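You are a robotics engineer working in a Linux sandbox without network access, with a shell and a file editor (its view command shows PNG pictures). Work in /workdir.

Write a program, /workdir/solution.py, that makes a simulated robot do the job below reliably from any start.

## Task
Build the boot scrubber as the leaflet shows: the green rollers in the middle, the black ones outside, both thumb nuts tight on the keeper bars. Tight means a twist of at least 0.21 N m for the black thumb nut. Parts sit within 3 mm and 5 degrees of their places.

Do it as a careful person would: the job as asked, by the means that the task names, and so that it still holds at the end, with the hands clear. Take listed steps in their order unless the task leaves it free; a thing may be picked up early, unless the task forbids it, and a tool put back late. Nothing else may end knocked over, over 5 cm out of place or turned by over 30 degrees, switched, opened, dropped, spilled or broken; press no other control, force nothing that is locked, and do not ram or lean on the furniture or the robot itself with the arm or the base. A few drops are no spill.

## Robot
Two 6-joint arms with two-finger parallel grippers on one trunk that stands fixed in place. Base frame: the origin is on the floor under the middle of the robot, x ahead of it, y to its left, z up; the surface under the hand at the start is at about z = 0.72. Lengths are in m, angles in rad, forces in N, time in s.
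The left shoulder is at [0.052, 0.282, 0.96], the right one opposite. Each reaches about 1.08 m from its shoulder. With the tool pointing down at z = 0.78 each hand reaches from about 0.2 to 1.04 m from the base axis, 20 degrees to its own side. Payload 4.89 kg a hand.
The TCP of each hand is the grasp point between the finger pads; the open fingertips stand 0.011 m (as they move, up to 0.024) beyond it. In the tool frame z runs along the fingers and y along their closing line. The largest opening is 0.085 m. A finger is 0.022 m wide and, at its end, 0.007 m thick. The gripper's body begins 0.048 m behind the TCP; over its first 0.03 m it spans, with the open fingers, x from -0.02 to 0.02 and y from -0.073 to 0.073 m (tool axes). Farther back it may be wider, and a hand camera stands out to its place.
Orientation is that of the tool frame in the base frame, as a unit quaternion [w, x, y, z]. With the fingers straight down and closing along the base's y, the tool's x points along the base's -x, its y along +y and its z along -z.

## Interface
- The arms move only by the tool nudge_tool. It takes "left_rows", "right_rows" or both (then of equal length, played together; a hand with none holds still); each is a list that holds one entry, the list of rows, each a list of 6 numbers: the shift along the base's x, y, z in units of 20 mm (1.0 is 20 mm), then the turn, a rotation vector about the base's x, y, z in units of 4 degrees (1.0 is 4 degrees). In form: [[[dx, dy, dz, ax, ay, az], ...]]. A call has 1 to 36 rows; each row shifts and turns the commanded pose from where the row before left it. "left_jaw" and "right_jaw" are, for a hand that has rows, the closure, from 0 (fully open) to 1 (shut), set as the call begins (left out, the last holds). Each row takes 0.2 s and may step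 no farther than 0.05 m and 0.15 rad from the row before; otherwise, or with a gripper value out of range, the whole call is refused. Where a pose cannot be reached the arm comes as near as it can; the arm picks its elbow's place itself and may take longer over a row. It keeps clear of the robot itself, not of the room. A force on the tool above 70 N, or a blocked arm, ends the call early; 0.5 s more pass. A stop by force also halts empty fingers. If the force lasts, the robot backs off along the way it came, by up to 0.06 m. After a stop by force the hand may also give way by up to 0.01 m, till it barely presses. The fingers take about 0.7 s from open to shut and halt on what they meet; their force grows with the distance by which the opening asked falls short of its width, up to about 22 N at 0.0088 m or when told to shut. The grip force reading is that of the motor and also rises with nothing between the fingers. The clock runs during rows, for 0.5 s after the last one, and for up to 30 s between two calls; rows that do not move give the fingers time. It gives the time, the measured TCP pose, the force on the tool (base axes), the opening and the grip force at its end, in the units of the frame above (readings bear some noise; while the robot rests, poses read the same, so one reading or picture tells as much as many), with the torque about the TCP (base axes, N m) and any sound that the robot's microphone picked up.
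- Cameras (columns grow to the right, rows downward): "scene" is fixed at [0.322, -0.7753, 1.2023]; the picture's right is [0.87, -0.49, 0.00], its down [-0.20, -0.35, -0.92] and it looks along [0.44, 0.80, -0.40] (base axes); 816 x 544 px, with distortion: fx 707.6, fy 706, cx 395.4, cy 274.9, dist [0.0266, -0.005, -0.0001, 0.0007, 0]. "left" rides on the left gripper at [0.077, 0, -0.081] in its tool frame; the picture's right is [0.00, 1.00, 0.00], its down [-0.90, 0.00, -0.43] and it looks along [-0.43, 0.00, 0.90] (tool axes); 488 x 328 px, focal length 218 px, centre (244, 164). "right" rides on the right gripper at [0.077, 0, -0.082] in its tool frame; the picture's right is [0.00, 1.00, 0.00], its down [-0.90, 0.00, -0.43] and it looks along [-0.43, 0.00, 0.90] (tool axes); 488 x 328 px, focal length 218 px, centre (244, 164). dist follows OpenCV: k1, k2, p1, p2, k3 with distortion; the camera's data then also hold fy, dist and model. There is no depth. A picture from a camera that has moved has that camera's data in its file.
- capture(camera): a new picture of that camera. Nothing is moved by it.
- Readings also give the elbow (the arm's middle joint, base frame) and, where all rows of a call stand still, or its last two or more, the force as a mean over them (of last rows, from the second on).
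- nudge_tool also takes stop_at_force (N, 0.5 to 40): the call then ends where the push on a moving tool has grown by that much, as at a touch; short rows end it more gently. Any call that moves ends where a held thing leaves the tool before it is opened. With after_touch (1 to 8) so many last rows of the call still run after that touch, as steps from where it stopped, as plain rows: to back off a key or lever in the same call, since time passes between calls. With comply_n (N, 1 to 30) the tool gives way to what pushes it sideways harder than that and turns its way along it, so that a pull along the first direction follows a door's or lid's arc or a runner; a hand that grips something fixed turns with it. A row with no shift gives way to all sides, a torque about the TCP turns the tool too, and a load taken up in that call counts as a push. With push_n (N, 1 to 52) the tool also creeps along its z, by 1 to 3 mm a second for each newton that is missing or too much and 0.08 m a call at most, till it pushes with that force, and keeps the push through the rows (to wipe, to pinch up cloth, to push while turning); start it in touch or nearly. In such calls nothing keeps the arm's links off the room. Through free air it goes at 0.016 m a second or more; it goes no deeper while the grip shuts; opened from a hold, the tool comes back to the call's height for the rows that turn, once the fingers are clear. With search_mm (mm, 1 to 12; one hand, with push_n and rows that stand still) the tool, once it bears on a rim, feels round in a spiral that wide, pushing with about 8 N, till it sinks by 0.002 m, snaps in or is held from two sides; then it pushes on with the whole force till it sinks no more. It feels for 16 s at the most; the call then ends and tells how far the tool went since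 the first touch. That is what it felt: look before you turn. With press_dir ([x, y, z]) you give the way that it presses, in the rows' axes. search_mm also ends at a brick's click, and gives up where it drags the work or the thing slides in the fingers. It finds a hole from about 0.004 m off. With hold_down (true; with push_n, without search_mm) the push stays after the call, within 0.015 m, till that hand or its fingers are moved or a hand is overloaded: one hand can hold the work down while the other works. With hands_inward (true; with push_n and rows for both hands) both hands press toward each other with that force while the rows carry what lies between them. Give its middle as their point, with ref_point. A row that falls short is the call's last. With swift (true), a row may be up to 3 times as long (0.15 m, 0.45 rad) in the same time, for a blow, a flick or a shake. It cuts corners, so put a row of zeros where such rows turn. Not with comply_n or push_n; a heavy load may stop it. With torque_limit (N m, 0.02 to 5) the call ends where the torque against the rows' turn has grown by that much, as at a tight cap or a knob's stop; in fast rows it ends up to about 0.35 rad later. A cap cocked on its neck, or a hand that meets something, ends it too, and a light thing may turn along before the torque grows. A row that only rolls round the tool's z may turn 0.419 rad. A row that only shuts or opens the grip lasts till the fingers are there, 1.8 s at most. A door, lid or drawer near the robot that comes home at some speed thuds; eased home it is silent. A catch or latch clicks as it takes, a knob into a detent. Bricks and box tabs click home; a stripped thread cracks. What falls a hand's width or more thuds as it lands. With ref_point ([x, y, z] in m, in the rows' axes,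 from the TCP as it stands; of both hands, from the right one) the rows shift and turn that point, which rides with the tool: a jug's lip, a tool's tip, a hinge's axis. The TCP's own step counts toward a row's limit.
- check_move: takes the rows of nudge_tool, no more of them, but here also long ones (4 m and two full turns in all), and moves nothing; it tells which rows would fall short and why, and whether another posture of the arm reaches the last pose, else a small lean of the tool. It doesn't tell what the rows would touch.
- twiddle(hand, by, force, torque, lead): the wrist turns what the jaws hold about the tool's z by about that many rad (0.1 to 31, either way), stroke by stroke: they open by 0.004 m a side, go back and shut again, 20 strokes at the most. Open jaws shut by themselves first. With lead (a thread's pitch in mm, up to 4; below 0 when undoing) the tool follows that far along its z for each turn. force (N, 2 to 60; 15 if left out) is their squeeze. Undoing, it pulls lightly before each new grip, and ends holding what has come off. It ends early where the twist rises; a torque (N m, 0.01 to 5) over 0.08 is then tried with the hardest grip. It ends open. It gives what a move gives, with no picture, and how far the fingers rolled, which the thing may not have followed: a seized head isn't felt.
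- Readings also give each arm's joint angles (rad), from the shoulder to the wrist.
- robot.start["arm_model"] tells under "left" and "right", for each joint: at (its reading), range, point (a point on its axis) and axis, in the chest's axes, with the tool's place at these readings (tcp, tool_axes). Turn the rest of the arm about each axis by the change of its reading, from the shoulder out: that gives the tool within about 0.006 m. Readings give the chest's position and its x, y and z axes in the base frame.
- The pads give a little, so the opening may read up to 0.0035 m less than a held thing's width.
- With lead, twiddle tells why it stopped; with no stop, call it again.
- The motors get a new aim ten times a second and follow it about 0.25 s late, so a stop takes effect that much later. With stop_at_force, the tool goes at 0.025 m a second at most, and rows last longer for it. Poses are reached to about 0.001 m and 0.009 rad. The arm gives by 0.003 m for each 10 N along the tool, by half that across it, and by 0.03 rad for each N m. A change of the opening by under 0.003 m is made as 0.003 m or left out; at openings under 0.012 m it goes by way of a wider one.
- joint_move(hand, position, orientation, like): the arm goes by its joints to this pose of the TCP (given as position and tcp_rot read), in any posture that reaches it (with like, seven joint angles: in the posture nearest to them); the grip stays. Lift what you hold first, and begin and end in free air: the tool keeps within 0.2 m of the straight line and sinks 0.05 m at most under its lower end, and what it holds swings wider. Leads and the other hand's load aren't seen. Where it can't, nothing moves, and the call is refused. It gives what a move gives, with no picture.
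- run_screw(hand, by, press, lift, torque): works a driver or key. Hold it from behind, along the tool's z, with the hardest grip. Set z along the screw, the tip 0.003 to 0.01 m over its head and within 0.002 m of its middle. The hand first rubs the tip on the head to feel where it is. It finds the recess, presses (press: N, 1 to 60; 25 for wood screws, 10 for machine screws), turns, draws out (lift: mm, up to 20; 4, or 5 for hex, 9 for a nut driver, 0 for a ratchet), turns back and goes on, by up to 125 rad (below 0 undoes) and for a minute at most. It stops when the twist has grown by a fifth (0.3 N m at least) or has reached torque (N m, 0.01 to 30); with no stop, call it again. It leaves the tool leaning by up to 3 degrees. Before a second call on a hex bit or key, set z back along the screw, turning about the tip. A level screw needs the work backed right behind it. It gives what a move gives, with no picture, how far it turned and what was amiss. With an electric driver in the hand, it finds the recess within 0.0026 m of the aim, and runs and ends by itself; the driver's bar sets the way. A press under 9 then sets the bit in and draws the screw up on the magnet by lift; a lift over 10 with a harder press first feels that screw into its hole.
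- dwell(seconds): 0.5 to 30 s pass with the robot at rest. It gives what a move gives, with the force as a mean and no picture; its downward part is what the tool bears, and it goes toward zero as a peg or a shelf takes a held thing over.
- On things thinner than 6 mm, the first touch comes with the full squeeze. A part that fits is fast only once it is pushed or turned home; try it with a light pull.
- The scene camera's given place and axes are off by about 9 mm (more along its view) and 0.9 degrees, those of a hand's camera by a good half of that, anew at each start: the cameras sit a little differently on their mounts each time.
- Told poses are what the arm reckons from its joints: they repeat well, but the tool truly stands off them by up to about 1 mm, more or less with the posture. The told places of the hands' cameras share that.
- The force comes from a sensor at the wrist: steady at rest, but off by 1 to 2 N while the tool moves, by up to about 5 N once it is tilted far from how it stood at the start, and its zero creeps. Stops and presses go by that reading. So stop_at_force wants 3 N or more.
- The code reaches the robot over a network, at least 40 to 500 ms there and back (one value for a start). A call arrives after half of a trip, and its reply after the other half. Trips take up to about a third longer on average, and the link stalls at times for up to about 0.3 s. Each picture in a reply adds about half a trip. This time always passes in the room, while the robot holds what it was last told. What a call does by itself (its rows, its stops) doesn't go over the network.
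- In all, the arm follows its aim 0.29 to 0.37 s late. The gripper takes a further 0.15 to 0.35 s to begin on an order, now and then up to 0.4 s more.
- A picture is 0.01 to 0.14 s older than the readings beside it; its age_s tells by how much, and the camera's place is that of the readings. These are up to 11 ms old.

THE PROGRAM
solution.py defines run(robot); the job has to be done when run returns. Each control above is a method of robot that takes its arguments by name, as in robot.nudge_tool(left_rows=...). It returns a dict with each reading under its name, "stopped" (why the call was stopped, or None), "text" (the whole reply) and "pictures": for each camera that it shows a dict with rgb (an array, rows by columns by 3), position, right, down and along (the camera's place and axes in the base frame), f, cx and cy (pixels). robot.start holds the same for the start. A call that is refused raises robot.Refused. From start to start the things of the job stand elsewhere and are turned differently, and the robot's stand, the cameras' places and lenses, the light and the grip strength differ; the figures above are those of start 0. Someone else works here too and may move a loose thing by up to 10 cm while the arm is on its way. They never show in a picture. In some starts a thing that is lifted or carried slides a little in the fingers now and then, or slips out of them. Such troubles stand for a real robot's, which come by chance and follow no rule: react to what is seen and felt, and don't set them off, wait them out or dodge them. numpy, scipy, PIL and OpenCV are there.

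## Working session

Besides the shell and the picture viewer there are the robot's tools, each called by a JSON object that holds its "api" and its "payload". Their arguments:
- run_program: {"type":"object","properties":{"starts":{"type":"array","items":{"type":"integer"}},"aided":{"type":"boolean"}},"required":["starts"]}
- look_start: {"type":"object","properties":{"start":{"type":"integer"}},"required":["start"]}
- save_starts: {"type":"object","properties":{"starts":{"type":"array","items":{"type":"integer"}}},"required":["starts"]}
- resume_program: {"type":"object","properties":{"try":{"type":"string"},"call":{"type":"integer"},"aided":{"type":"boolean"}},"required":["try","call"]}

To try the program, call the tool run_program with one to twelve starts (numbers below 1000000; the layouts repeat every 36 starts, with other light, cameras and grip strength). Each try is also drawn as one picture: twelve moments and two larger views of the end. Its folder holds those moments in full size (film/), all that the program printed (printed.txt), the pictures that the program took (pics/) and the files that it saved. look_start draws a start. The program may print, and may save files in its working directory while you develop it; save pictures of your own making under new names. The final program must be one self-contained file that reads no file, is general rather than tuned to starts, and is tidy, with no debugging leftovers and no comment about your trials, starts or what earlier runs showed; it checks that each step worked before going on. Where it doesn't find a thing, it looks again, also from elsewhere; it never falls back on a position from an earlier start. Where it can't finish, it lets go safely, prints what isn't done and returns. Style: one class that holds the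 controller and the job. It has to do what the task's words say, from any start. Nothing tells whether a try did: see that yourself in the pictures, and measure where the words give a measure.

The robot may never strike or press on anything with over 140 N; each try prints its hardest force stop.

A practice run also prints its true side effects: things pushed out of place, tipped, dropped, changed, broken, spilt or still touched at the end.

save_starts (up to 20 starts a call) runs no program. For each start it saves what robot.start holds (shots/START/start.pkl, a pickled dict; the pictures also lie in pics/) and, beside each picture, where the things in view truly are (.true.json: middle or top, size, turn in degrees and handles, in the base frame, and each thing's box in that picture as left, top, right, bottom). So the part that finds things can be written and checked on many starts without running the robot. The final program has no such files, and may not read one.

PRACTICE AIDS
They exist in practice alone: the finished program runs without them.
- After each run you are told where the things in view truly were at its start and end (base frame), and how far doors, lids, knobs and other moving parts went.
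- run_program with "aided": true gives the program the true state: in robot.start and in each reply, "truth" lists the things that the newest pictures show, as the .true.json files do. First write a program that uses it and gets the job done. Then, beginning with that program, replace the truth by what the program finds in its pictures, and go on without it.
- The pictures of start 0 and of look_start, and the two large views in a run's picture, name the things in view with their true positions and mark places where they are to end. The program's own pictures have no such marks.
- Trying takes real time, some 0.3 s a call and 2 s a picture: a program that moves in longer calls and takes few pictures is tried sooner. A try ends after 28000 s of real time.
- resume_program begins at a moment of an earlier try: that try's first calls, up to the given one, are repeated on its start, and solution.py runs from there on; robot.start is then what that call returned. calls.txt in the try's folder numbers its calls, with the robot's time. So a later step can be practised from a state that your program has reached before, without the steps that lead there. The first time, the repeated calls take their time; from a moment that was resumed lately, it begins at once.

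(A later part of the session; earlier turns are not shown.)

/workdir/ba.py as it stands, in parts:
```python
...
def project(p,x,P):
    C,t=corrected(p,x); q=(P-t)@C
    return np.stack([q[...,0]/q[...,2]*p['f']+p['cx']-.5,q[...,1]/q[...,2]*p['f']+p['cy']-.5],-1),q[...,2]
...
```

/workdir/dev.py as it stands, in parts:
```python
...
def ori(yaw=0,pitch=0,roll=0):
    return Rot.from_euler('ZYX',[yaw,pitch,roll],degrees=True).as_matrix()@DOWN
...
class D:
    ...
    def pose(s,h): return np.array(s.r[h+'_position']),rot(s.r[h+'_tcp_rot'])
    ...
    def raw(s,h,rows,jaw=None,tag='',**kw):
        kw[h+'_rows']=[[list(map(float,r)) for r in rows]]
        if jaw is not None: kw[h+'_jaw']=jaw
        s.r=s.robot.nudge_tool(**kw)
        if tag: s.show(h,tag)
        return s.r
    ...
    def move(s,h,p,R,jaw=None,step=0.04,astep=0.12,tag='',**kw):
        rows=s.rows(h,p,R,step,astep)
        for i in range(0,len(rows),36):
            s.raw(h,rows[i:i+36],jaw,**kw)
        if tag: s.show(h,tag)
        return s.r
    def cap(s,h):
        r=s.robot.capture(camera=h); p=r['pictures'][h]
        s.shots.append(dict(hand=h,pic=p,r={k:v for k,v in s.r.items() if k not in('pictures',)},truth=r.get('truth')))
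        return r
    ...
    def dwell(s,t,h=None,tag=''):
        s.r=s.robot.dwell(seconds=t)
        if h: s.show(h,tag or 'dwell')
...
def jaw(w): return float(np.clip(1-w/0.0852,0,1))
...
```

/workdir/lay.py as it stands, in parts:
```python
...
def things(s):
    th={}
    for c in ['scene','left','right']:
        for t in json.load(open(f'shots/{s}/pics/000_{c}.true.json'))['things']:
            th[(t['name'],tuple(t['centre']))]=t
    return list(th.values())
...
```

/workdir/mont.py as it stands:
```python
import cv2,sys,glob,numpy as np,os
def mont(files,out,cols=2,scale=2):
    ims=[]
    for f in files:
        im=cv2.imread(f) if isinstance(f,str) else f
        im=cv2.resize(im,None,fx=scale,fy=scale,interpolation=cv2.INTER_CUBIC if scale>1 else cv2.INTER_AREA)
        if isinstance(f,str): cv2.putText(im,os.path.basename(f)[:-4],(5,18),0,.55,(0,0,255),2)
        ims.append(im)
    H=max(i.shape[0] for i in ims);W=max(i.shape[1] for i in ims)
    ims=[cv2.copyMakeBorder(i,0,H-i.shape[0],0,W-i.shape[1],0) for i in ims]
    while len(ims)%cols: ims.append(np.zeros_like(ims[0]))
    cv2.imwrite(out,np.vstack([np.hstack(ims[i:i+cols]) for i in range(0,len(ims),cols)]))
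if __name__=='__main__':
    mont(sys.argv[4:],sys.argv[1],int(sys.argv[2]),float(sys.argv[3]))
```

```bash
cd /workdir; cat runs/008_start0/printed.txt | cut -c1-450 | head -12;  P=runs/008_start0/pics; python3 mont.py view/a.png 3 1.33 $(ls $P/*right.png | head -10 | tail -9)
```

```text
dwell t 171.0 [0.7736, -0.1597, 0.7942] yaw -0.3 F [0.5, -0.4, 0.3] T [0.07, 0.04, 0.01] w 0.02 22.1  []
[ 0.844 -0.318  0.   ]
shut t 185.6 [0.844, -0.318, 0.7581] yaw 0.1 F [-0.3, 0.0, -0.5] T [0.04, -0.05, 0.01] w 0.0284 21.6  []
up t 187.7 [0.8438, -0.3181, 0.8397] yaw 0.1 F [-0.2, -0.3, -0.2] T [0.06, -0.03, -0.01] w 0.0284 21.7  []
over t 195.2 [0.7728, -0.1594, 0.8277] yaw -0.2 F [0.0, -0.7, -0.1] T [0.11, -0.01, 0.0] w 0.0284 21.5  []
    [('bar', [0.774, -0.16, 0.774], -90.0, 0), ('nut', [0.772, -0.16, 0.81], 33.0, 4)]
touch t 198.2 [0.7731, -0.1604, 0.8119] yaw 0.3 F [0.6, -0.7, 1.6] T [0.03, 0.02, 0.01] w 0.028 21.6 stopped in row 11 (right hand): FORCE []
    [('bar', [0.774, -0.16, 0.774], -90.0, 0), ('nut', [0.773, -0.16, 0.794], 33.0, 0)]
push t 200.0 [0.7731, -0.1604, 0.8119] yaw 0.3 F [1.9, -1.9, 4.4] T [0.05, 0.01, 0.02] w 0.028 22.0  []
    [('bar', [0.774, -0.16, 0.774], -90.0, 0), ('nut', [0.773, -0.16, 0.794], 33.0, 0)]
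tw t 267.4 [0.773, -0.1601, 0.8094] yaw -139.1 F [-0.1, -0.8, 0.1] T [0.12, -0.03, 0.0] w 0.042 0.1  ['fingers rolled: 18.151', 'strokes: 7']
    [('bar', [0.773, -0.16, 0.774], -90.0, 0), ('nut', [0.773, -0.16, 0.791], 75.0, 0)]
```

View /workdir/view/a.png

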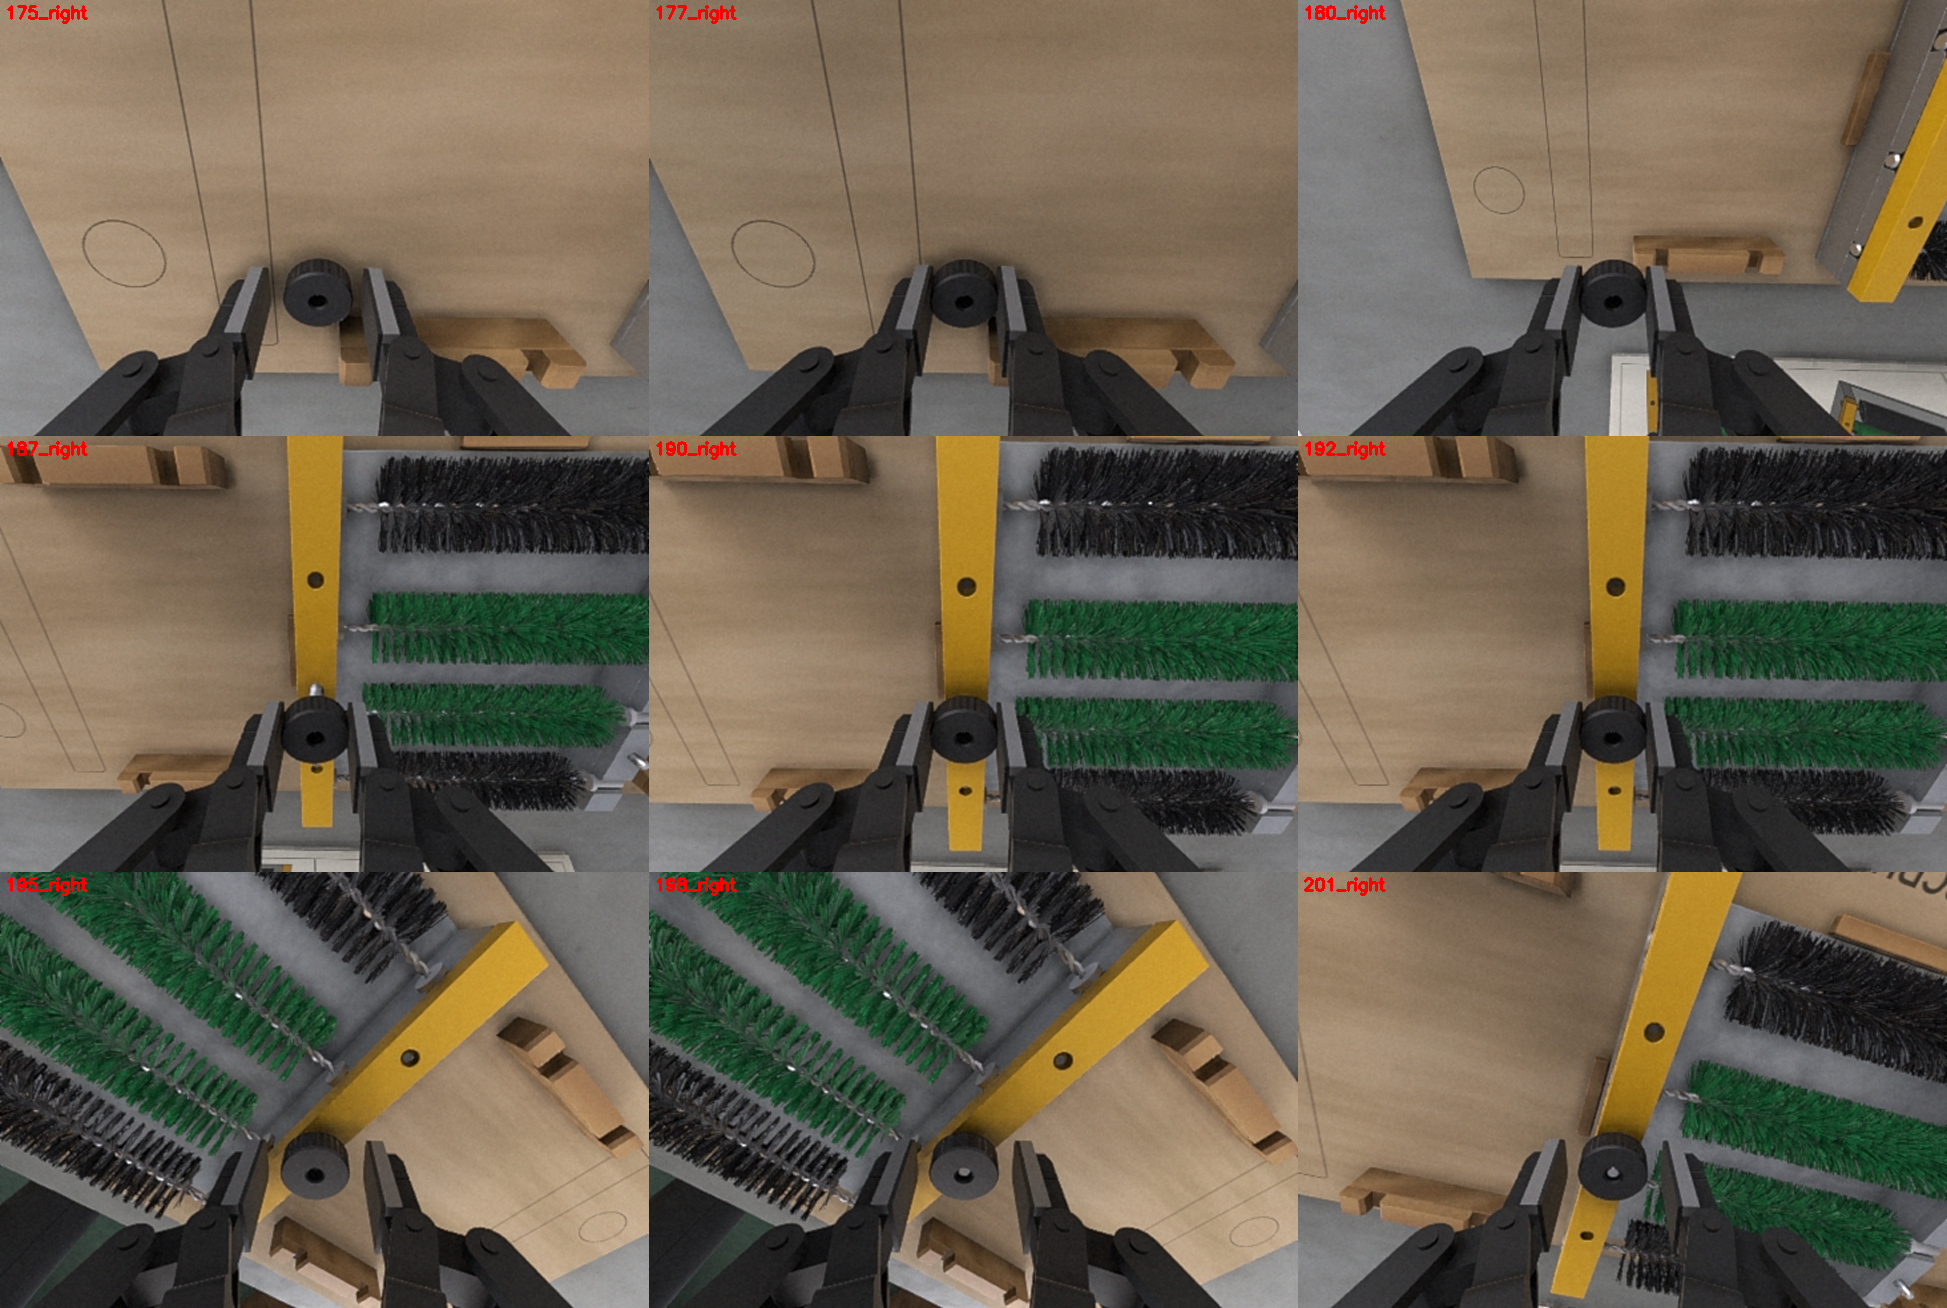

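```bash
cd /workdir; grep -n twiddle runs/008_start0/calls.txt; ls -la --time-style=full-iso runs/008_start0/pics | awk '{print $7,$9}' | grep png | head -20 | tr '\n' ' '; cat > solution.py <<'EOF'
import sys; sys.path.insert(0,'/workdir')
from dev import *
def run(robot):
    d=D(robot); F=np.array([0.773,-0.06,0]); h='right'
    def nut():
        print('   ',[(t['name'][-3:],t['centre'],t['yaw'],t['tilt']) for t in d.cap(h)['truth'] if ('nut' in t['name']) and t['centre'][1]<0])
    d.dwell(.5,h); nut()
    p,R=d.pose(h)
    d.move(h,p,ori(120),astep=.3); 
    d.raw(h,[[0]*6]*2,1,tag='shut'); nut()
    d.raw(h,[[0,0,0,0,0,-1.5]]*36,torque_limit=0.08,tag='run'); nut()
    if not d.r['stopped']:
        d.raw(h,[[0]*6]*2,jaw(.04)); d.move(h,p,ori(120),astep=.3); d.raw(h,[[0]*6]*2,1,tag='shut'); d.raw(h,[[0,0,0,0,0,-1.5]]*36,torque_limit=0.08,tag='run'); nut()
    d.raw(h,[[0]*6]*2,jaw(.04)); d.move(h,p,ori(120),astep=.3); d.raw(h,[[0]*6]*2,1,tag='shut'); nut()
    for i in range(12):
        d.raw(h,[[0,0,0,0,0,-.5]]*3,tag='step'); nut()
    d.dwell(2,h); d.dwell(2,h); nut()
    d.raw(h,[[0]*6]*2,jaw(.04),tag='open'); nut()
    d.raw(h,[[0]*6]*2,1,tag='shut')
    for i in range(6):
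        d.raw(h,[[0,0,0,0,0,.25]]*2,tag='undo'); nut()
EOF
```

```text
163:163 267.4 s twiddle
165:165 332.5 s twiddle
167:167 370.0 s twiddle
169:169 444.2 s twiddle
171:171 522.7 s twiddle
173:173 536.4 s twiddle
00:00:00.000000000 170_right.png 00:00:00.000000000 175_right.png 00:00:00.000000000 177_right.png 00:00:00.000000000 180_right.png 00:00:00.000000000 187_right.png 00:00:00.000000000 190_right.png 00:00:00.000000000 192_right.png 00:00:00.000000000 195_right.png 00:00:00.000000000 198_right.png 00:00:00.000000000 201_right.png 00:00:00.000000000 204_right.png 00:00:00.000000000 207_right.png 00:00:00.000000000 209_right.png 
```

{"api": "resume_program", "payload": {"try": "runs/008_start0", "call": 165, "aided": true}}

```text
start 0: the program ran to its end; ended at 407 s after 58 calls; force stops 0; side effects: boot nut1 is still touched; picture: runs/009_start0/film.png
truly, at the start (base frame, m): black brush roller middle [0.773, 0.106, 0.754], turned 0.0 degrees; green brush roller middle [0.773, 0.168, 0.754], turned 0.0 degrees; green brush roller middle [0.773, -0.226, 0.754], turned 0.0 degrees; black brush roller middle [0.773, -0.288, 0.754], turned 0.0 degrees; yellow keeper bar middle [0.682, 0.239, 0.738], turned 103.0 degrees; yellow keeper bar middle [0.773, -0.35, 0.738], turned -90.0 degrees; black thumb nut middle [0.867, 0.309, 0.74], turned 6.0 degrees; black thumb nut middle [0.856, -0.397, 0.74], turned 46.0 degrees; boot scrubber frame middle [0.773, -0.06, 0.763], turned -90.0 degrees; boot scrubber kit board middle [0.763, -0.06, 0.739], turned -90.0 degrees; blue work t-shirt middle [0.855, 0.452, 0.774], its own corners (two of the hem, then the upper outer ends) [[0.894, 0.531, 0.722], [0.853, 0.487, 0.721],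 [0.801, 0.536, 0.746], [0.837, 0.53, 0.721]], the middle of its top edge [0.847, 0.436, 0.813], 10% lying open
truly, at the end (base frame, m): black brush roller middle [0.689, -0.061, 0.763], turned -90.0 degrees; green brush roller middle [0.746, -0.06, 0.763], turned -90.0 degrees; green brush roller middle [0.801, -0.061, 0.763], turned 90.0 degrees; black brush roller middle [0.857, -0.061, 0.763], turned 90.0 degrees; yellow keeper bar middle [0.682, 0.239, 0.738], turned 103.0 degrees; yellow keeper bar middle [0.773, -0.16, 0.774], turned -90.0 degrees; black thumb nut middle [0.867, 0.309, 0.74], turned 6.0 degrees; black thumb nut middle [0.773, -0.16, 0.788], turned 12.0 degrees; boot scrubber frame middle [0.773, -0.06, 0.763], turned -90.0 degrees; boot scrubber kit board middle [0.763, -0.06, 0.739], turned -90.0 degrees; blue work t-shirt middle [0.855, 0.452, 0.774], its own corners (two of the hem, then the upper outer ends) [[0.894, 0.531, 0.722], [0.853, 0.487, 0.721], [0.801, 0.536, 0.746], [0.837, 0.53, 0.721]], the middle of its top edge [0.847, 0.436, 0.813], 10% lying open; boot scrubber leaflet middle [1.1, -0.115, 0.853], turned -91.0 degrees
 376.0 [0.7728, -0.1601, 0.806] yaw 84.6 F [-1.1, -1.1, 0.2] T [0.14, 0.03, 0.26] w 0.0272 21.8  []
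    [('nut', [0.773, -0.16, 0.788], 10.0, 0)]
step t 377.7 [0.7729, -0.1601, 0.806] yaw 78.7 F [0.4, -0.3, -0.7] T [0.08, -0.05, 0.27] w 0.0272 21.4  []
    [('nut', [0.773, -0.16, 0.788], 6.0, 0)]
step t 379.4 [0.7728, -0.1604, 0.806] yaw 72.8 F [0.4, -0.5, 0.5] T [0.04, -0.03, 0.28] w 0.0276 22.1  []
    [('nut', [0.773, -0.16, 0.788], 2.0, 0)]
step t 382.1 [0.7728, -0.1604, 0.8059] yaw 66.3 F [0.2, -0.9, -1.2] T [0.12, -0.03, 0.12] w 0.0276 21.7  []
    [('nut', [0.773, -0.16, 0.788], 2.0, 0)]
step t 383.8 [0.7728, -0.1603, 0.806] yaw 60.4 F [-0.6, -0.4, -0.2] T [0.05, -0.06, 0.16] w 0.028 21.3  []
    [('nut', [0.773, -0.16, 0.788], 2.0, 0)]
step t 385.7 [0.7729, -0.1603, 0.8061] yaw 54.3 F [-0.3, -0.1, -1.3] T [0.03, -0.01, 0.11] w 0.0276 22.1  []
    [('nut', [0.773, -0.16, 0.788], 2.0, 0)]
step t 387.5 [0.7729, -0.1604, 0.8062] yaw 48.3 F [0.3, -0.6, -1.3] T [0.06, 0.11, 0.15] w 0.0272 21.4  []
    [('nut', [0.773, -0.16, 0.788], 2.0, 0)]
dwell t 390.4 [0.7729, -0.1604, 0.8062] yaw 48.0 F [-1.5, -0.5, -0.2] T [-0.06, 0.03, 0.04] w 0.0272 22.3  []
dwell t 393.1 [0.7729, -0.1604, 0.8062] yaw 48.0 F [-1.0, -0.2, -0.2] T [-0.01, 0.13, -0.01] w 0.0272 21.9  []
    [('nut', [0.773, -0.16, 0.788], 2.0, 0)]
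open t 396.0 [0.7729, -0.1604, 0.8062] yaw 48.0 F [-0.4, -0.5, -0.6] T [0.07, -0.07, 0.0] w 0.0404 0.1  []
    [('nut', [0.773, -0.16, 0.788], 2.0, 0)]
shut t 397.9 [0.7729, -0.1603, 0.8062] yaw 48.0 F [-1.4, -1.4, 0.6] T [0.07, -0.22, 0.0] w 0.0272 21.9  []
undo t 399.2 [0.7729, -0.1604, 0.8061] yaw 49.5 F [-0.9, -0.6, 0.9] T [0.07, -0.03, -0.3] w 0.0272 21.4  []
    [('nut', [0.773, -0.16, 0.788], 2.0, 0)]
undo t 400.7 [0.7729, -0.1603, 0.8061] yaw 51.4 F [0.3, -0.6, 0.5] T [0.12, -0.13, -0.25] w 0.0272 21.4  []
    [('nut', [0.773, -0.16, 0.788], 4.0, 0)]
undo t 402.3 [0.7728, -0.1603, 0.8061] yaw 53.5 F [0.6, 0.1, 0.4] T [0.1, -0.01, -0.25] w 0.0272 21.8  []
    [('nut', [0.773, -0.16, 0.788], 6.0, 0)]
undo t 403.8 [0.7729, -0.1603, 0.8061] yaw 55.5 F [0.3, -0.4, 0.0] T [0.07, -0.08, -0.21] w 0.0272 22.3  []
    [('nut', [0.773, -0.16, 0.788], 8.0, 0)]
undo t 405.3 [0.7728, -0.1603, 0.806] yaw 57.5 F [-1.1, -0.5, 1.5] T [0.11, 0.12, -0.17] w 0.0272 22.4  []
    [('nut', [0.773, -0.16, 0.788], 10.0, 0)]
undo t 406.9 [0.7728, -0.1603, 0.806] yaw 59.6 F [0.3, -0.9, 0.3] T [0.16, 0.06, -0.17] w 0.0272 22.0  []
    [('nut', [0.773, -0.16, 0.788], 12.0, 0)]
```

```bash
cd /workdir; cat runs/009_start0/printed.txt | cut -c1-250 | sed 's/F \[.*\] T/T/; s/\[0.77[0-9]*, -0.1[0-9]*,//' | paste -s -d' \n'
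```

```text
dwell t 333.7  0.8062] yaw -138.5 T [0.06, 0.04, 0.0] w 0.0416 0.0  []     [('nut',  0.789], -102.0, 0)]
shut t 340.3  0.8061] yaw 120.1 T [0.03, -0.09, -0.01] w 0.0272 22.0  []     [('nut',  0.789], -102.0, 0)]
run t 349.6  0.8056] yaw -96.0 T [0.15, 0.09, 0.01] w 0.0272 21.7  []     [('nut',  0.788], 41.0, 0)]
shut t 358.3  0.8073] yaw 119.9 T [0.1, -0.07, -0.03] w 0.0272 21.4  [] run t 359.6  0.8072] yaw 112.2 T [-0.01, 0.05, -0.08] w 0.0272 22.0 stopped in row 3 (right hand): the torque grew by the amount asked; the commanded pose is now the measured one []
    [('nut',  0.788], 35.0, 0)] shut t 364.5  0.8064] yaw 119.9 T [0.1, 0.03, 0.01] w 0.0276 21.7  []
    [('nut',  0.788], 35.0, 0)] step t 366.3  0.8064] yaw 114.4 T [0.0, 0.01, 0.12] w 0.0276 21.3  []
    [('nut',  0.788], 30.0, 0)] step t 368.0  0.806] yaw 108.1 T [0.18, 0.05, 0.03] w 0.0276 21.9  []
    [('nut',  0.788], 28.0, 0)] step t 369.9  0.806] yaw 102.3 T [0.0, 0.11, 0.11] w 0.0272 21.8  []
    [('nut',  0.788], 25.0, 0)] step t 371.6  0.806] yaw 96.2 T [0.18, 0.03, 0.18] w 0.0272 21.6  []
    [('nut',  0.788], 20.0, 0)] step t 374.2  0.8059] yaw 90.1 T [0.11, 0.04, 0.09] w 0.0268 21.5  []
    [('nut',  0.788], 15.0, 0)] step t 376.0  0.806] yaw 84.6 T [0.14, 0.03, 0.26] w 0.0272 21.8  []
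    [('nut',  0.788], 10.0, 0)] step t 377.7  0.806] yaw 78.7 T [0.08, -0.05, 0.27] w 0.0272 21.4  []
    [('nut',  0.788], 6.0, 0)] step t 379.4  0.806] yaw 72.8 T [0.04, -0.03, 0.28] w 0.0276 22.1  []
    [('nut',  0.788], 2.0, 0)] step t 382.1  0.8059] yaw 66.3 T [0.12, -0.03, 0.12] w 0.0276 21.7  []
    [('nut',  0.788], 2.0, 0)] step t 383.8  0.806] yaw 60.4 T [0.05, -0.06, 0.16] w 0.028 21.3  []
    [('nut',  0.788], 2.0, 0)] step t 385.7  0.8061] yaw 54.3 T [0.03, -0.01, 0.11] w 0.0276 22.1  []
    [('nut',  0.788], 2.0, 0)] step t 387.5  0.8062] yaw 48.3 T [0.06, 0.11, 0.15] w 0.0272 21.4  []
    [('nut',  0.788], 2.0, 0)] dwell t 390.4  0.8062] yaw 48.0 T [-0.06, 0.03, 0.04] w 0.0272 22.3  []
dwell t 393.1  0.8062] yaw 48.0 T [-0.01, 0.13, -0.01] w 0.0272 21.9  []     [('nut',  0.788], 2.0, 0)]
open t 396.0  0.8062] yaw 48.0 T [0.07, -0.07, 0.0] w 0.0404 0.1  []     [('nut',  0.788], 2.0, 0)]
shut t 397.9  0.8062] yaw 48.0 T [0.07, -0.22, 0.0] w 0.0272 21.9  [] undo t 399.2  0.8061] yaw 49.5 T [0.07, -0.03, -0.3] w 0.0272 21.4  []
    [('nut',  0.788], 2.0, 0)] undo t 400.7  0.8061] yaw 51.4 T [0.12, -0.13, -0.25] w 0.0272 21.4  []
    [('nut',  0.788], 4.0, 0)] undo t 402.3  0.8061] yaw 53.5 T [0.1, -0.01, -0.25] w 0.0272 21.8  []
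    [('nut',  0.788], 6.0, 0)] undo t 403.8  0.8061] yaw 55.5 T [0.07, -0.08, -0.21] w 0.0272 22.3  []
    [('nut',  0.788], 8.0, 0)] undo t 405.3  0.806] yaw 57.5 T [0.11, 0.12, -0.17] w 0.0272 22.4  []
    [('nut',  0.788], 10.0, 0)] undo t 406.9  0.806] yaw 59.6 T [0.16, 0.06, -0.17] w 0.0272 22.0  []
    [('nut',  0.788], 12.0, 0)]
```

```bash
cd /workdir; cat > col.py <<'EOF'
from ba import *
from lay import things
rows={}
for s in range(36):
    d=pickle.load(open(f'shots/{s}/start.pkl','rb')); th=things(s)
    fr=[t for t in th if t['name'].endswith('frame')]
    if not fr or s==23: continue
    F=np.array(fr[0]['centre'])*[1,1,0]
    for h in('left','right'):
        p=d['pictures'][h]; sg=1 if h=='left' else -1
        def col(P,r=1):
            uv,z=project(p,np.zeros(6),np.array(P)); out=[]
            for u,v in uv.round().astype(int):
                if 3<u<484 and 3<v<205: out.append(p['rgb'][v-r:v+r+1,u-r:u+r+1].reshape(-1,3))
            return np.median(np.vstack(out),0) if out else None
        wood=col([F+[-.135,y,.732] for y in np.r_[.1:.27:.02]*sg])
        if wood is None: continue
        o={'wood':wood,'table':col([F+[-.18,y,.72] for y in np.r_[-.3:.3:.02]]),'floor':col([F+[x,y,.735] for x in(-.05,0) for y in(-.03,0,.03)]),'ground':col([F+[-.28,y,.72] for y in np.r_[0:.2:.02]*sg])}
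        for t in th:
            if 'roller' in t['name'] and abs(t['yaw'])<1 and t['centre'][1]*sg>0: o[t['name'][:5]]=col([np.array(t['centre'])+[x,y,0] for x in(-.05,-.03,0) for y in(-.008,.008)])
            if 'shirt' in t['name']: o['shirt']=col([t['centre']],8)
        for k,v in o.items():
            if v is not None: rows.setdefault(k,[]).append(np.r_[v[1],np.log((v[0]+4)/(v[1]+4)),np.log((v[2]+4)/(v[1]+4)),np.log((v+4)/(wood+4))[1],np.log((v[0]+4)/(v[1]+4))-np.log((wood[0]+4)/(wood[1]+4)),np.log((v[2]+4)/(v[1]+4))-np.log((wood[2]+4)/(wood[1]+4))])
np.set_printoptions(precision=2)
for k,v in rows.items(): print(k,len(v),np.percentile(v,3,0),np.median(v,0),np.percentile(v,97,0),sep=' | ')
EOF
python3 col.py; python3 - <<'EOF'
import cv2
from mont import mont
mont([cv2.imread('shots/35/pics/000_scene.png')[0:170,310:520],cv2.imread('shots/12/pics/000_scene.png')[0:170,300:510]],'view/a.png',2,4)
EOF
```

```text
wood | 66 | [120.75   0.12  -0.26   0.     0.     0.  ] | [144.     0.17  -0.22   0.     0.     0.  ] | [169.05   0.23  -0.17   0.     0.     0.  ]
table | 66 | [106.75  -0.01  -0.07  -0.17  -0.15   0.17] | [125.75   0.03  -0.02  -0.13  -0.14   0.19] | [152.     0.09   0.01  -0.07  -0.13   0.22]
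floor | 56 | [126.1   -0.04  -0.02  -0.01  -0.17   0.22] | [150.75   0.01   0.03   0.05  -0.16   0.24] | [178.7    0.08   0.06   0.11  -0.14   0.27]
ground | 48 | [67.46 -0.2  -0.13 -0.63 -0.35  0.09] | [84.5  -0.13 -0.09 -0.51 -0.3   0.12] | [113.    -0.05  -0.06  -0.32  -0.23   0.14]
black | 49 | [23.88  0.04 -0.14 -1.65 -0.1   0.11] | [32.5   0.11 -0.05 -1.35 -0.06  0.17] | [47.9   0.19  0.03 -1.14 -0.02  0.22]
green | 49 | [55.76 -0.82 -0.56 -0.78 -0.99 -0.33] | [70.   -0.66 -0.5  -0.7  -0.83 -0.27] | [91.98 -0.39 -0.38 -0.53 -0.59 -0.19]
shirt | 2 | [72.24 -0.34  0.36 -0.54 -0.51  0.6 ] | [76.   -0.32  0.37 -0.5  -0.51  0.61] | [79.76 -0.31  0.38 -0.46 -0.51  0.62]
```

View /workdir/view/a.png

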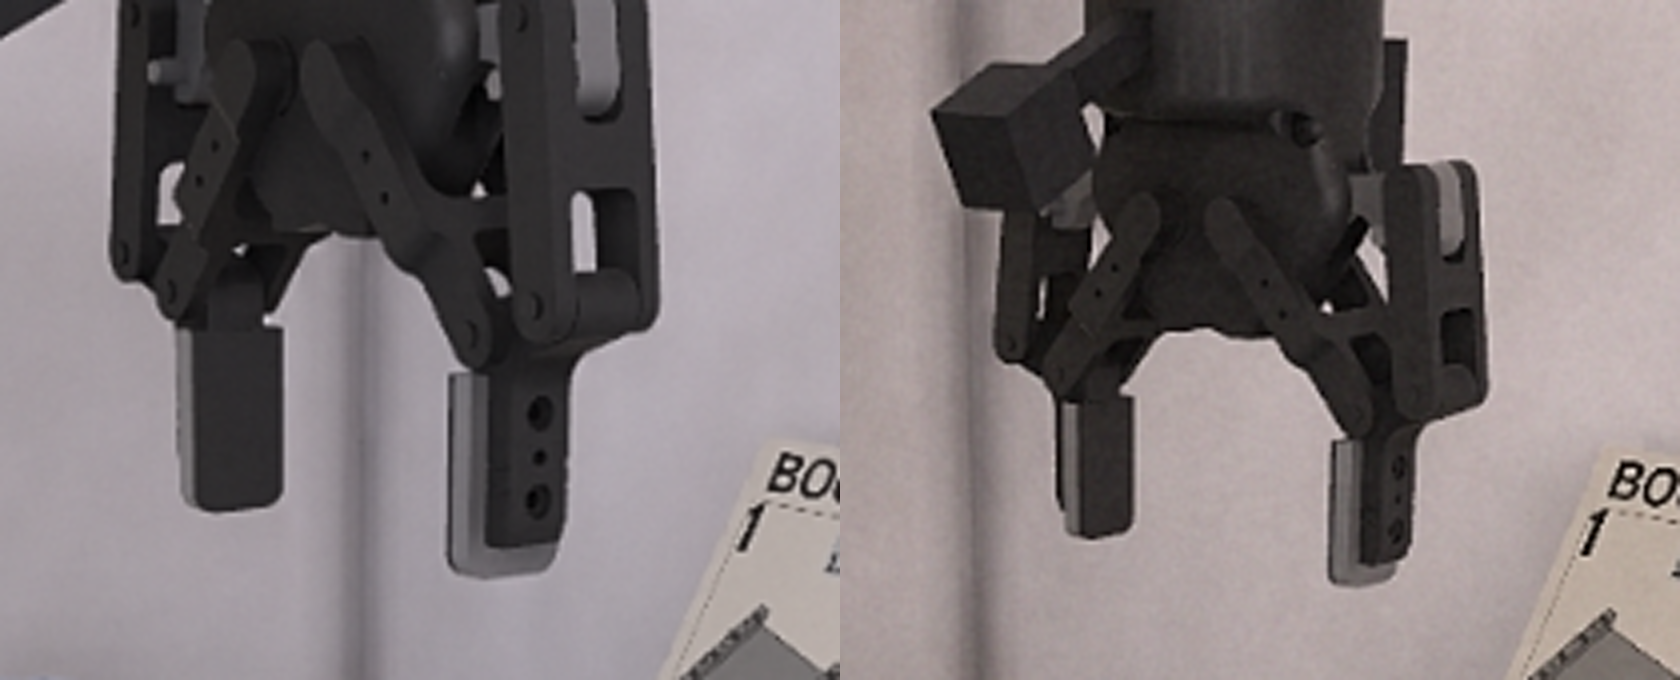

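```bash
cd /workdir && ls && cat dev.py && cat lay.py && cat ba.py && cat mont.py
```

```text
__pycache__
ba.py
col.py
dev.py
lay.py
layouts.txt
meas.py
mont.py
pics
runs
shots
solution.py
start0
view
x0.npy
import numpy as np, os, time, pickle, sys
from scipy.spatial.transform import Rotation as Rot
np.set_printoptions(precision=4,suppress=True,linewidth=160)
def rot(q): return Rot.from_quat([q[1],q[2],q[3],q[0]]).as_matrix()
DOWN=np.diag([-1.,1,-1])
def ori(yaw=0,pitch=0,roll=0):
    return Rot.from_euler('ZYX',[yaw,pitch,roll],degrees=True).as_matrix()@DOWN
def yaw_of(R):
    M=R@DOWN
    return np.degrees(np.arctan2(-M[0,1],M[1,1]))
class D:
    def __init__(s,robot):
        s.robot=robot; s.r=robot.start; s.shots=[]
    def pose(s,h): return np.array(s.r[h+'_position']),rot(s.r[h+'_tcp_rot'])
    def rows(s,h,p,R,step=0.04,astep=0.12):
        p0,R0=s.pose(h)
        y0,y1=yaw_of(R0),yaw_of(R)
        Rz=lambda a:Rot.from_euler('z',a,degrees=True).as_matrix()
        T0,T1=Rz(-y0)@R0,Rz(-y1)@R
        w=Rot.from_matrix(T1@T0.T).as_rotvec()
        d=np.array(p)-p0
        n=int(max(1,np.ceil(np.linalg.norm(d)/step),np.ceil((np.linalg.norm(w)+abs(np.radians(y1-y0)))/astep)))
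        Rs=[Rz(y0+(y1-y0)*k/n)@Rot.from_rotvec(w*k/n).as_matrix()@T0 for k in range(n+1)]
        return [list(map(float,np.r_[d/n/0.02,np.degrees(Rot.from_matrix(Rs[k+1]@Rs[k].T).as_rotvec())/4])) for k in range(n)]
    def raw(s,h,rows,jaw=None,tag='',**kw):
        kw[h+'_rows']=[[list(map(float,r)) for r in rows]]
        if jaw is not None: kw[h+'_jaw']=jaw
        s.r=s.robot.nudge_tool(**kw)
        if tag: s.show(h,tag)
        return s.r
    def show(s,h,tag=''):
        r=s.r
        extra=[l for l in r['text'].split('\n') if not l.startswith(('left','right','chest','time_s'))]
        print(tag,'t',r['time_s'],r[h+'_position'],'yaw %.1f'%yaw_of(rot(r[h+'_tcp_rot'])),'F',r[h+'_contact_force'],'T',r[h+'_ft_torque'],'w',r[h+'_gripper_width'],r[h+'_gripper_force'],(r['stopped'] or '')[:400].replace('the force on the tool changed by as much as was asked; the commanded pose now lies on the row\'s line, as far along as the tool got','FORCE'),[e for e in extra if e!=r['stopped']])
    def move(s,h,p,R,jaw=None,step=0.04,astep=0.12,tag='',**kw):
        rows=s.rows(h,p,R,step,astep)
        for i in range(0,len(rows),36):
            s.raw(h,rows[i:i+36],jaw,**kw)
        if tag: s.show(h,tag)
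        return s.r
    def cap(s,h):
        r=s.robot.capture(camera=h); p=r['pictures'][h]
        s.shots.append(dict(hand=h,pic=p,r={k:v for k,v in s.r.items() if k not in('pictures',)},truth=r.get('truth')))
        return r
    def truth(s,h='scene'):
        r=s.robot.capture(camera=h); t=r['truth']
        return t['things'] if isinstance(t,dict) and 'things' in t else t
    def dwell(s,t,h=None,tag=''):
        s.r=s.robot.dwell(seconds=t)
        if h: s.show(h,tag or 'dwell')
    def save(s): pickle.dump(s.shots,open('shots.pkl','wb'))
def jaw(w): return float(np.clip(1-w/0.0852,0,1))
def fine(d,h,p,R,tol=0.0004,n=4):
    for i in range(n):
        p0,R0=d.pose(h)
        if np.linalg.norm(p0-p)<tol and Rot.from_matrix(R@R0.T).magnitude()<0.004: break
        d.move(h,p,R)
def tell(d,names,h='scene'):
    for t in d.truth(h):
        if any(n in t['name'] for n in names): print('   T',t['name'],t['centre'],t['yaw'],t['tilt'],{k:v for k,v in t.items() if k not in('name','centre','yaw','tilt','size','foot_top_z','box')})
import json,pickle,sys
import numpy as np
def things(s):
    th={}
    for c in ['scene','left','right']:
        for t in json.load(open(f'shots/{s}/pics/000_{c}.true.json'))['things']:
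            th[(t['name'],tuple(t['centre']))]=t
    return list(th.values())
if __name__=='__main__':
  for s in range(36):
    th=things(s)
    fr=[t for t in th if t['name'].endswith('frame')]
    bl=[t for t in th if t['name']=='black brush roller']
    if fr: f=np.array(fr[0]['centre']); fy=fr[0]['yaw']
    else:
        f=np.mean([t['centre'] for t in bl],0)+[0,0.031,0]; fy=None
    out=f'{s:2d} F({f[0]:.3f},{f[1]:.3f},{fy})'
    for t in sorted(th,key=lambda t:(t['name'],t['centre'][1])):
        n=t['name']; r=np.array(t['centre'])-f
        k={'black brush roller':'K','green brush roller':'G','yellow keeper bar':'B','black thumb nut':'N','boot scrubber leaflet':'L'}.get(n)
        if k is None:
            if n not in('boot scrubber frame','boot scrubber kit board','blue work t-shirt'): out+=' ?'+n
            continue
        if k in 'KGB' and abs(r[0])<0.002 and min(abs(abs(r[1])-v) for v in (.166,.228,.29))<.002: continue
        out+=f" {k}({r[0]*1000:.0f},{r[1]*1000:.0f},z{t['centre'][2]*1000-720:.0f}"+(f",y{t['yaw']:.0f}" if k!='N' else '')+(f",T{t['tilt']}" if t['tilt'] and k!='G' else '')+')'
    print(out, len(th))
from dev import *
import cv2
from scipy.optimize import least_squares
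def campose(p):
    C=np.array([p['right'],p['down'],p['along']]).T
    return Rot.from_matrix(C).as_matrix(),np.array(p['position'])
def corrected(p,x):
    C,t=campose(p)
    return C@Rot.from_rotvec(x[:3]).as_matrix(), t+C@x[3:6]
def rays(p,x,uv):
    C,t=corrected(p,x)
    d=np.c_[(uv[:,0]-p['cx']+.5)/p['f'],(uv[:,1]-p['cy']+.5)/p['f'],np.ones(len(uv))]
    return t,d@C.T
def project(p,x,P):
    C,t=corrected(p,x); q=(P-t)@C
    return np.stack([q[...,0]/q[...,2]*p['f']+p['cx']-.5,q[...,1]/q[...,2]*p['f']+p['cy']-.5],-1),q[...,2]
def ortho(p,x,c,z,size,res,flags=cv2.INTER_CUBIC):
    n0,n1=int(size[0]/res),int(size[1]/res)
    X,Y=np.meshgrid(c[0]-(np.arange(n0)-n0/2+.5)*res,c[1]-(np.arange(n1)-n1/2+.5)*res,indexing='ij')
    uv,d=project(p,x,np.stack([X,Y,np.full_like(X,z)],-1)); uv[d<0.01]=-10
    return cv2.remap(p['rgb'],uv[...,0].astype('f4'),uv[...,1].astype('f4'),flags),X,Y
def calibrate(P,c,z=0.735):
    sift=cv2.SIFT_create(contrastThreshold=0.01); F=[]
    for p in P:
        im,X,Y=ortho(p,np.zeros(6),c,z,(0.4,0.9),0.0005)
        k,ds=sift.detectAndCompute(cv2.cvtColor(im,cv2.COLOR_RGB2GRAY),None)
        xy=np.array([a.pt for a in k]); W=np.c_[X[0,0]-xy[:,1]*.0005,Y[0,0]-xy[:,0]*.0005,np.full(len(xy),z)]
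        uv,_=project(p,np.zeros(6),W); ok=(uv[:,1]<205)&(uv.min(1)>4)&(uv[:,0]<484)
        F.append((uv[ok],ds[ok],W[ok]))
    M=[]
    for i in range(len(P)):
        for j in range(i):
            m=cv2.BFMatcher().knnMatch(F[i][1],F[j][1],k=2)
            g=np.array([(a.queryIdx,a.trainIdx) for a,b in m if a.distance<.7*b.distance and np.linalg.norm(F[i][2][a.queryIdx]-F[j][2][a.trainIdx])<.03])
            if len(g)>5: M.append((i,j,F[i][0][g[:,0]],F[j][0][g[:,1]]))
    def res(x):
        out=[]
        for i,j,a,b in M:
            t1,d1=rays(P[i],x,a); t2,d2=rays(P[j],x,b)
            n=np.cross(d1,d2); out.append(n@(t1-t2)/np.maximum(np.linalg.norm(n,axis=1),.05)*1000)
        return np.concatenate(out)
    r=least_squares(res,np.zeros(6),loss='cauchy',f_scale=.3,x_scale=.005)
    print(len(r.fun),np.median(abs(res(np.zeros(6)))),np.median(abs(r.fun)),np.degrees(r.x[:3]),r.x[3:]*1000)
    return r.x
if __name__=='__main__':
    S=pickle.load(open('runs/004_start0/shots.pkl','rb')); P=[s['pic'] for s in S[:16]]
    x=calibrate(P,(0.773,-0.06)); np.save('x0.npy',x)
    calibrate(P[:8],(0.773,-0.06)); calibrate(P[8:],(0.773,-0.06))
import cv2,sys,glob,numpy as np,os
def mont(files,out,cols=2,scale=2):
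    ims=[]
    for f in files:
        im=cv2.imread(f) if isinstance(f,str) else f
        im=cv2.resize(im,None,fx=scale,fy=scale,interpolation=cv2.INTER_CUBIC if scale>1 else cv2.INTER_AREA)
        if isinstance(f,str): cv2.putText(im,os.path.basename(f)[:-4],(5,18),0,.55,(0,0,255),2)
        ims.append(im)
    H=max(i.shape[0] for i in ims);W=max(i.shape[1] for i in ims)
    ims=[cv2.copyMakeBorder(i,0,H-i.shape[0],0,W-i.shape[1],0) for i in ims]
    while len(ims)%cols: ims.append(np.zeros_like(ims[0]))
    cv2.imwrite(out,np.vstack([np.hstack(ims[i:i+cols]) for i in range(0,len(ims),cols)]))
if __name__=='__main__':
    mont(sys.argv[4:],sys.argv[1],int(sys.argv[2]),float(sys.argv[3]))
```

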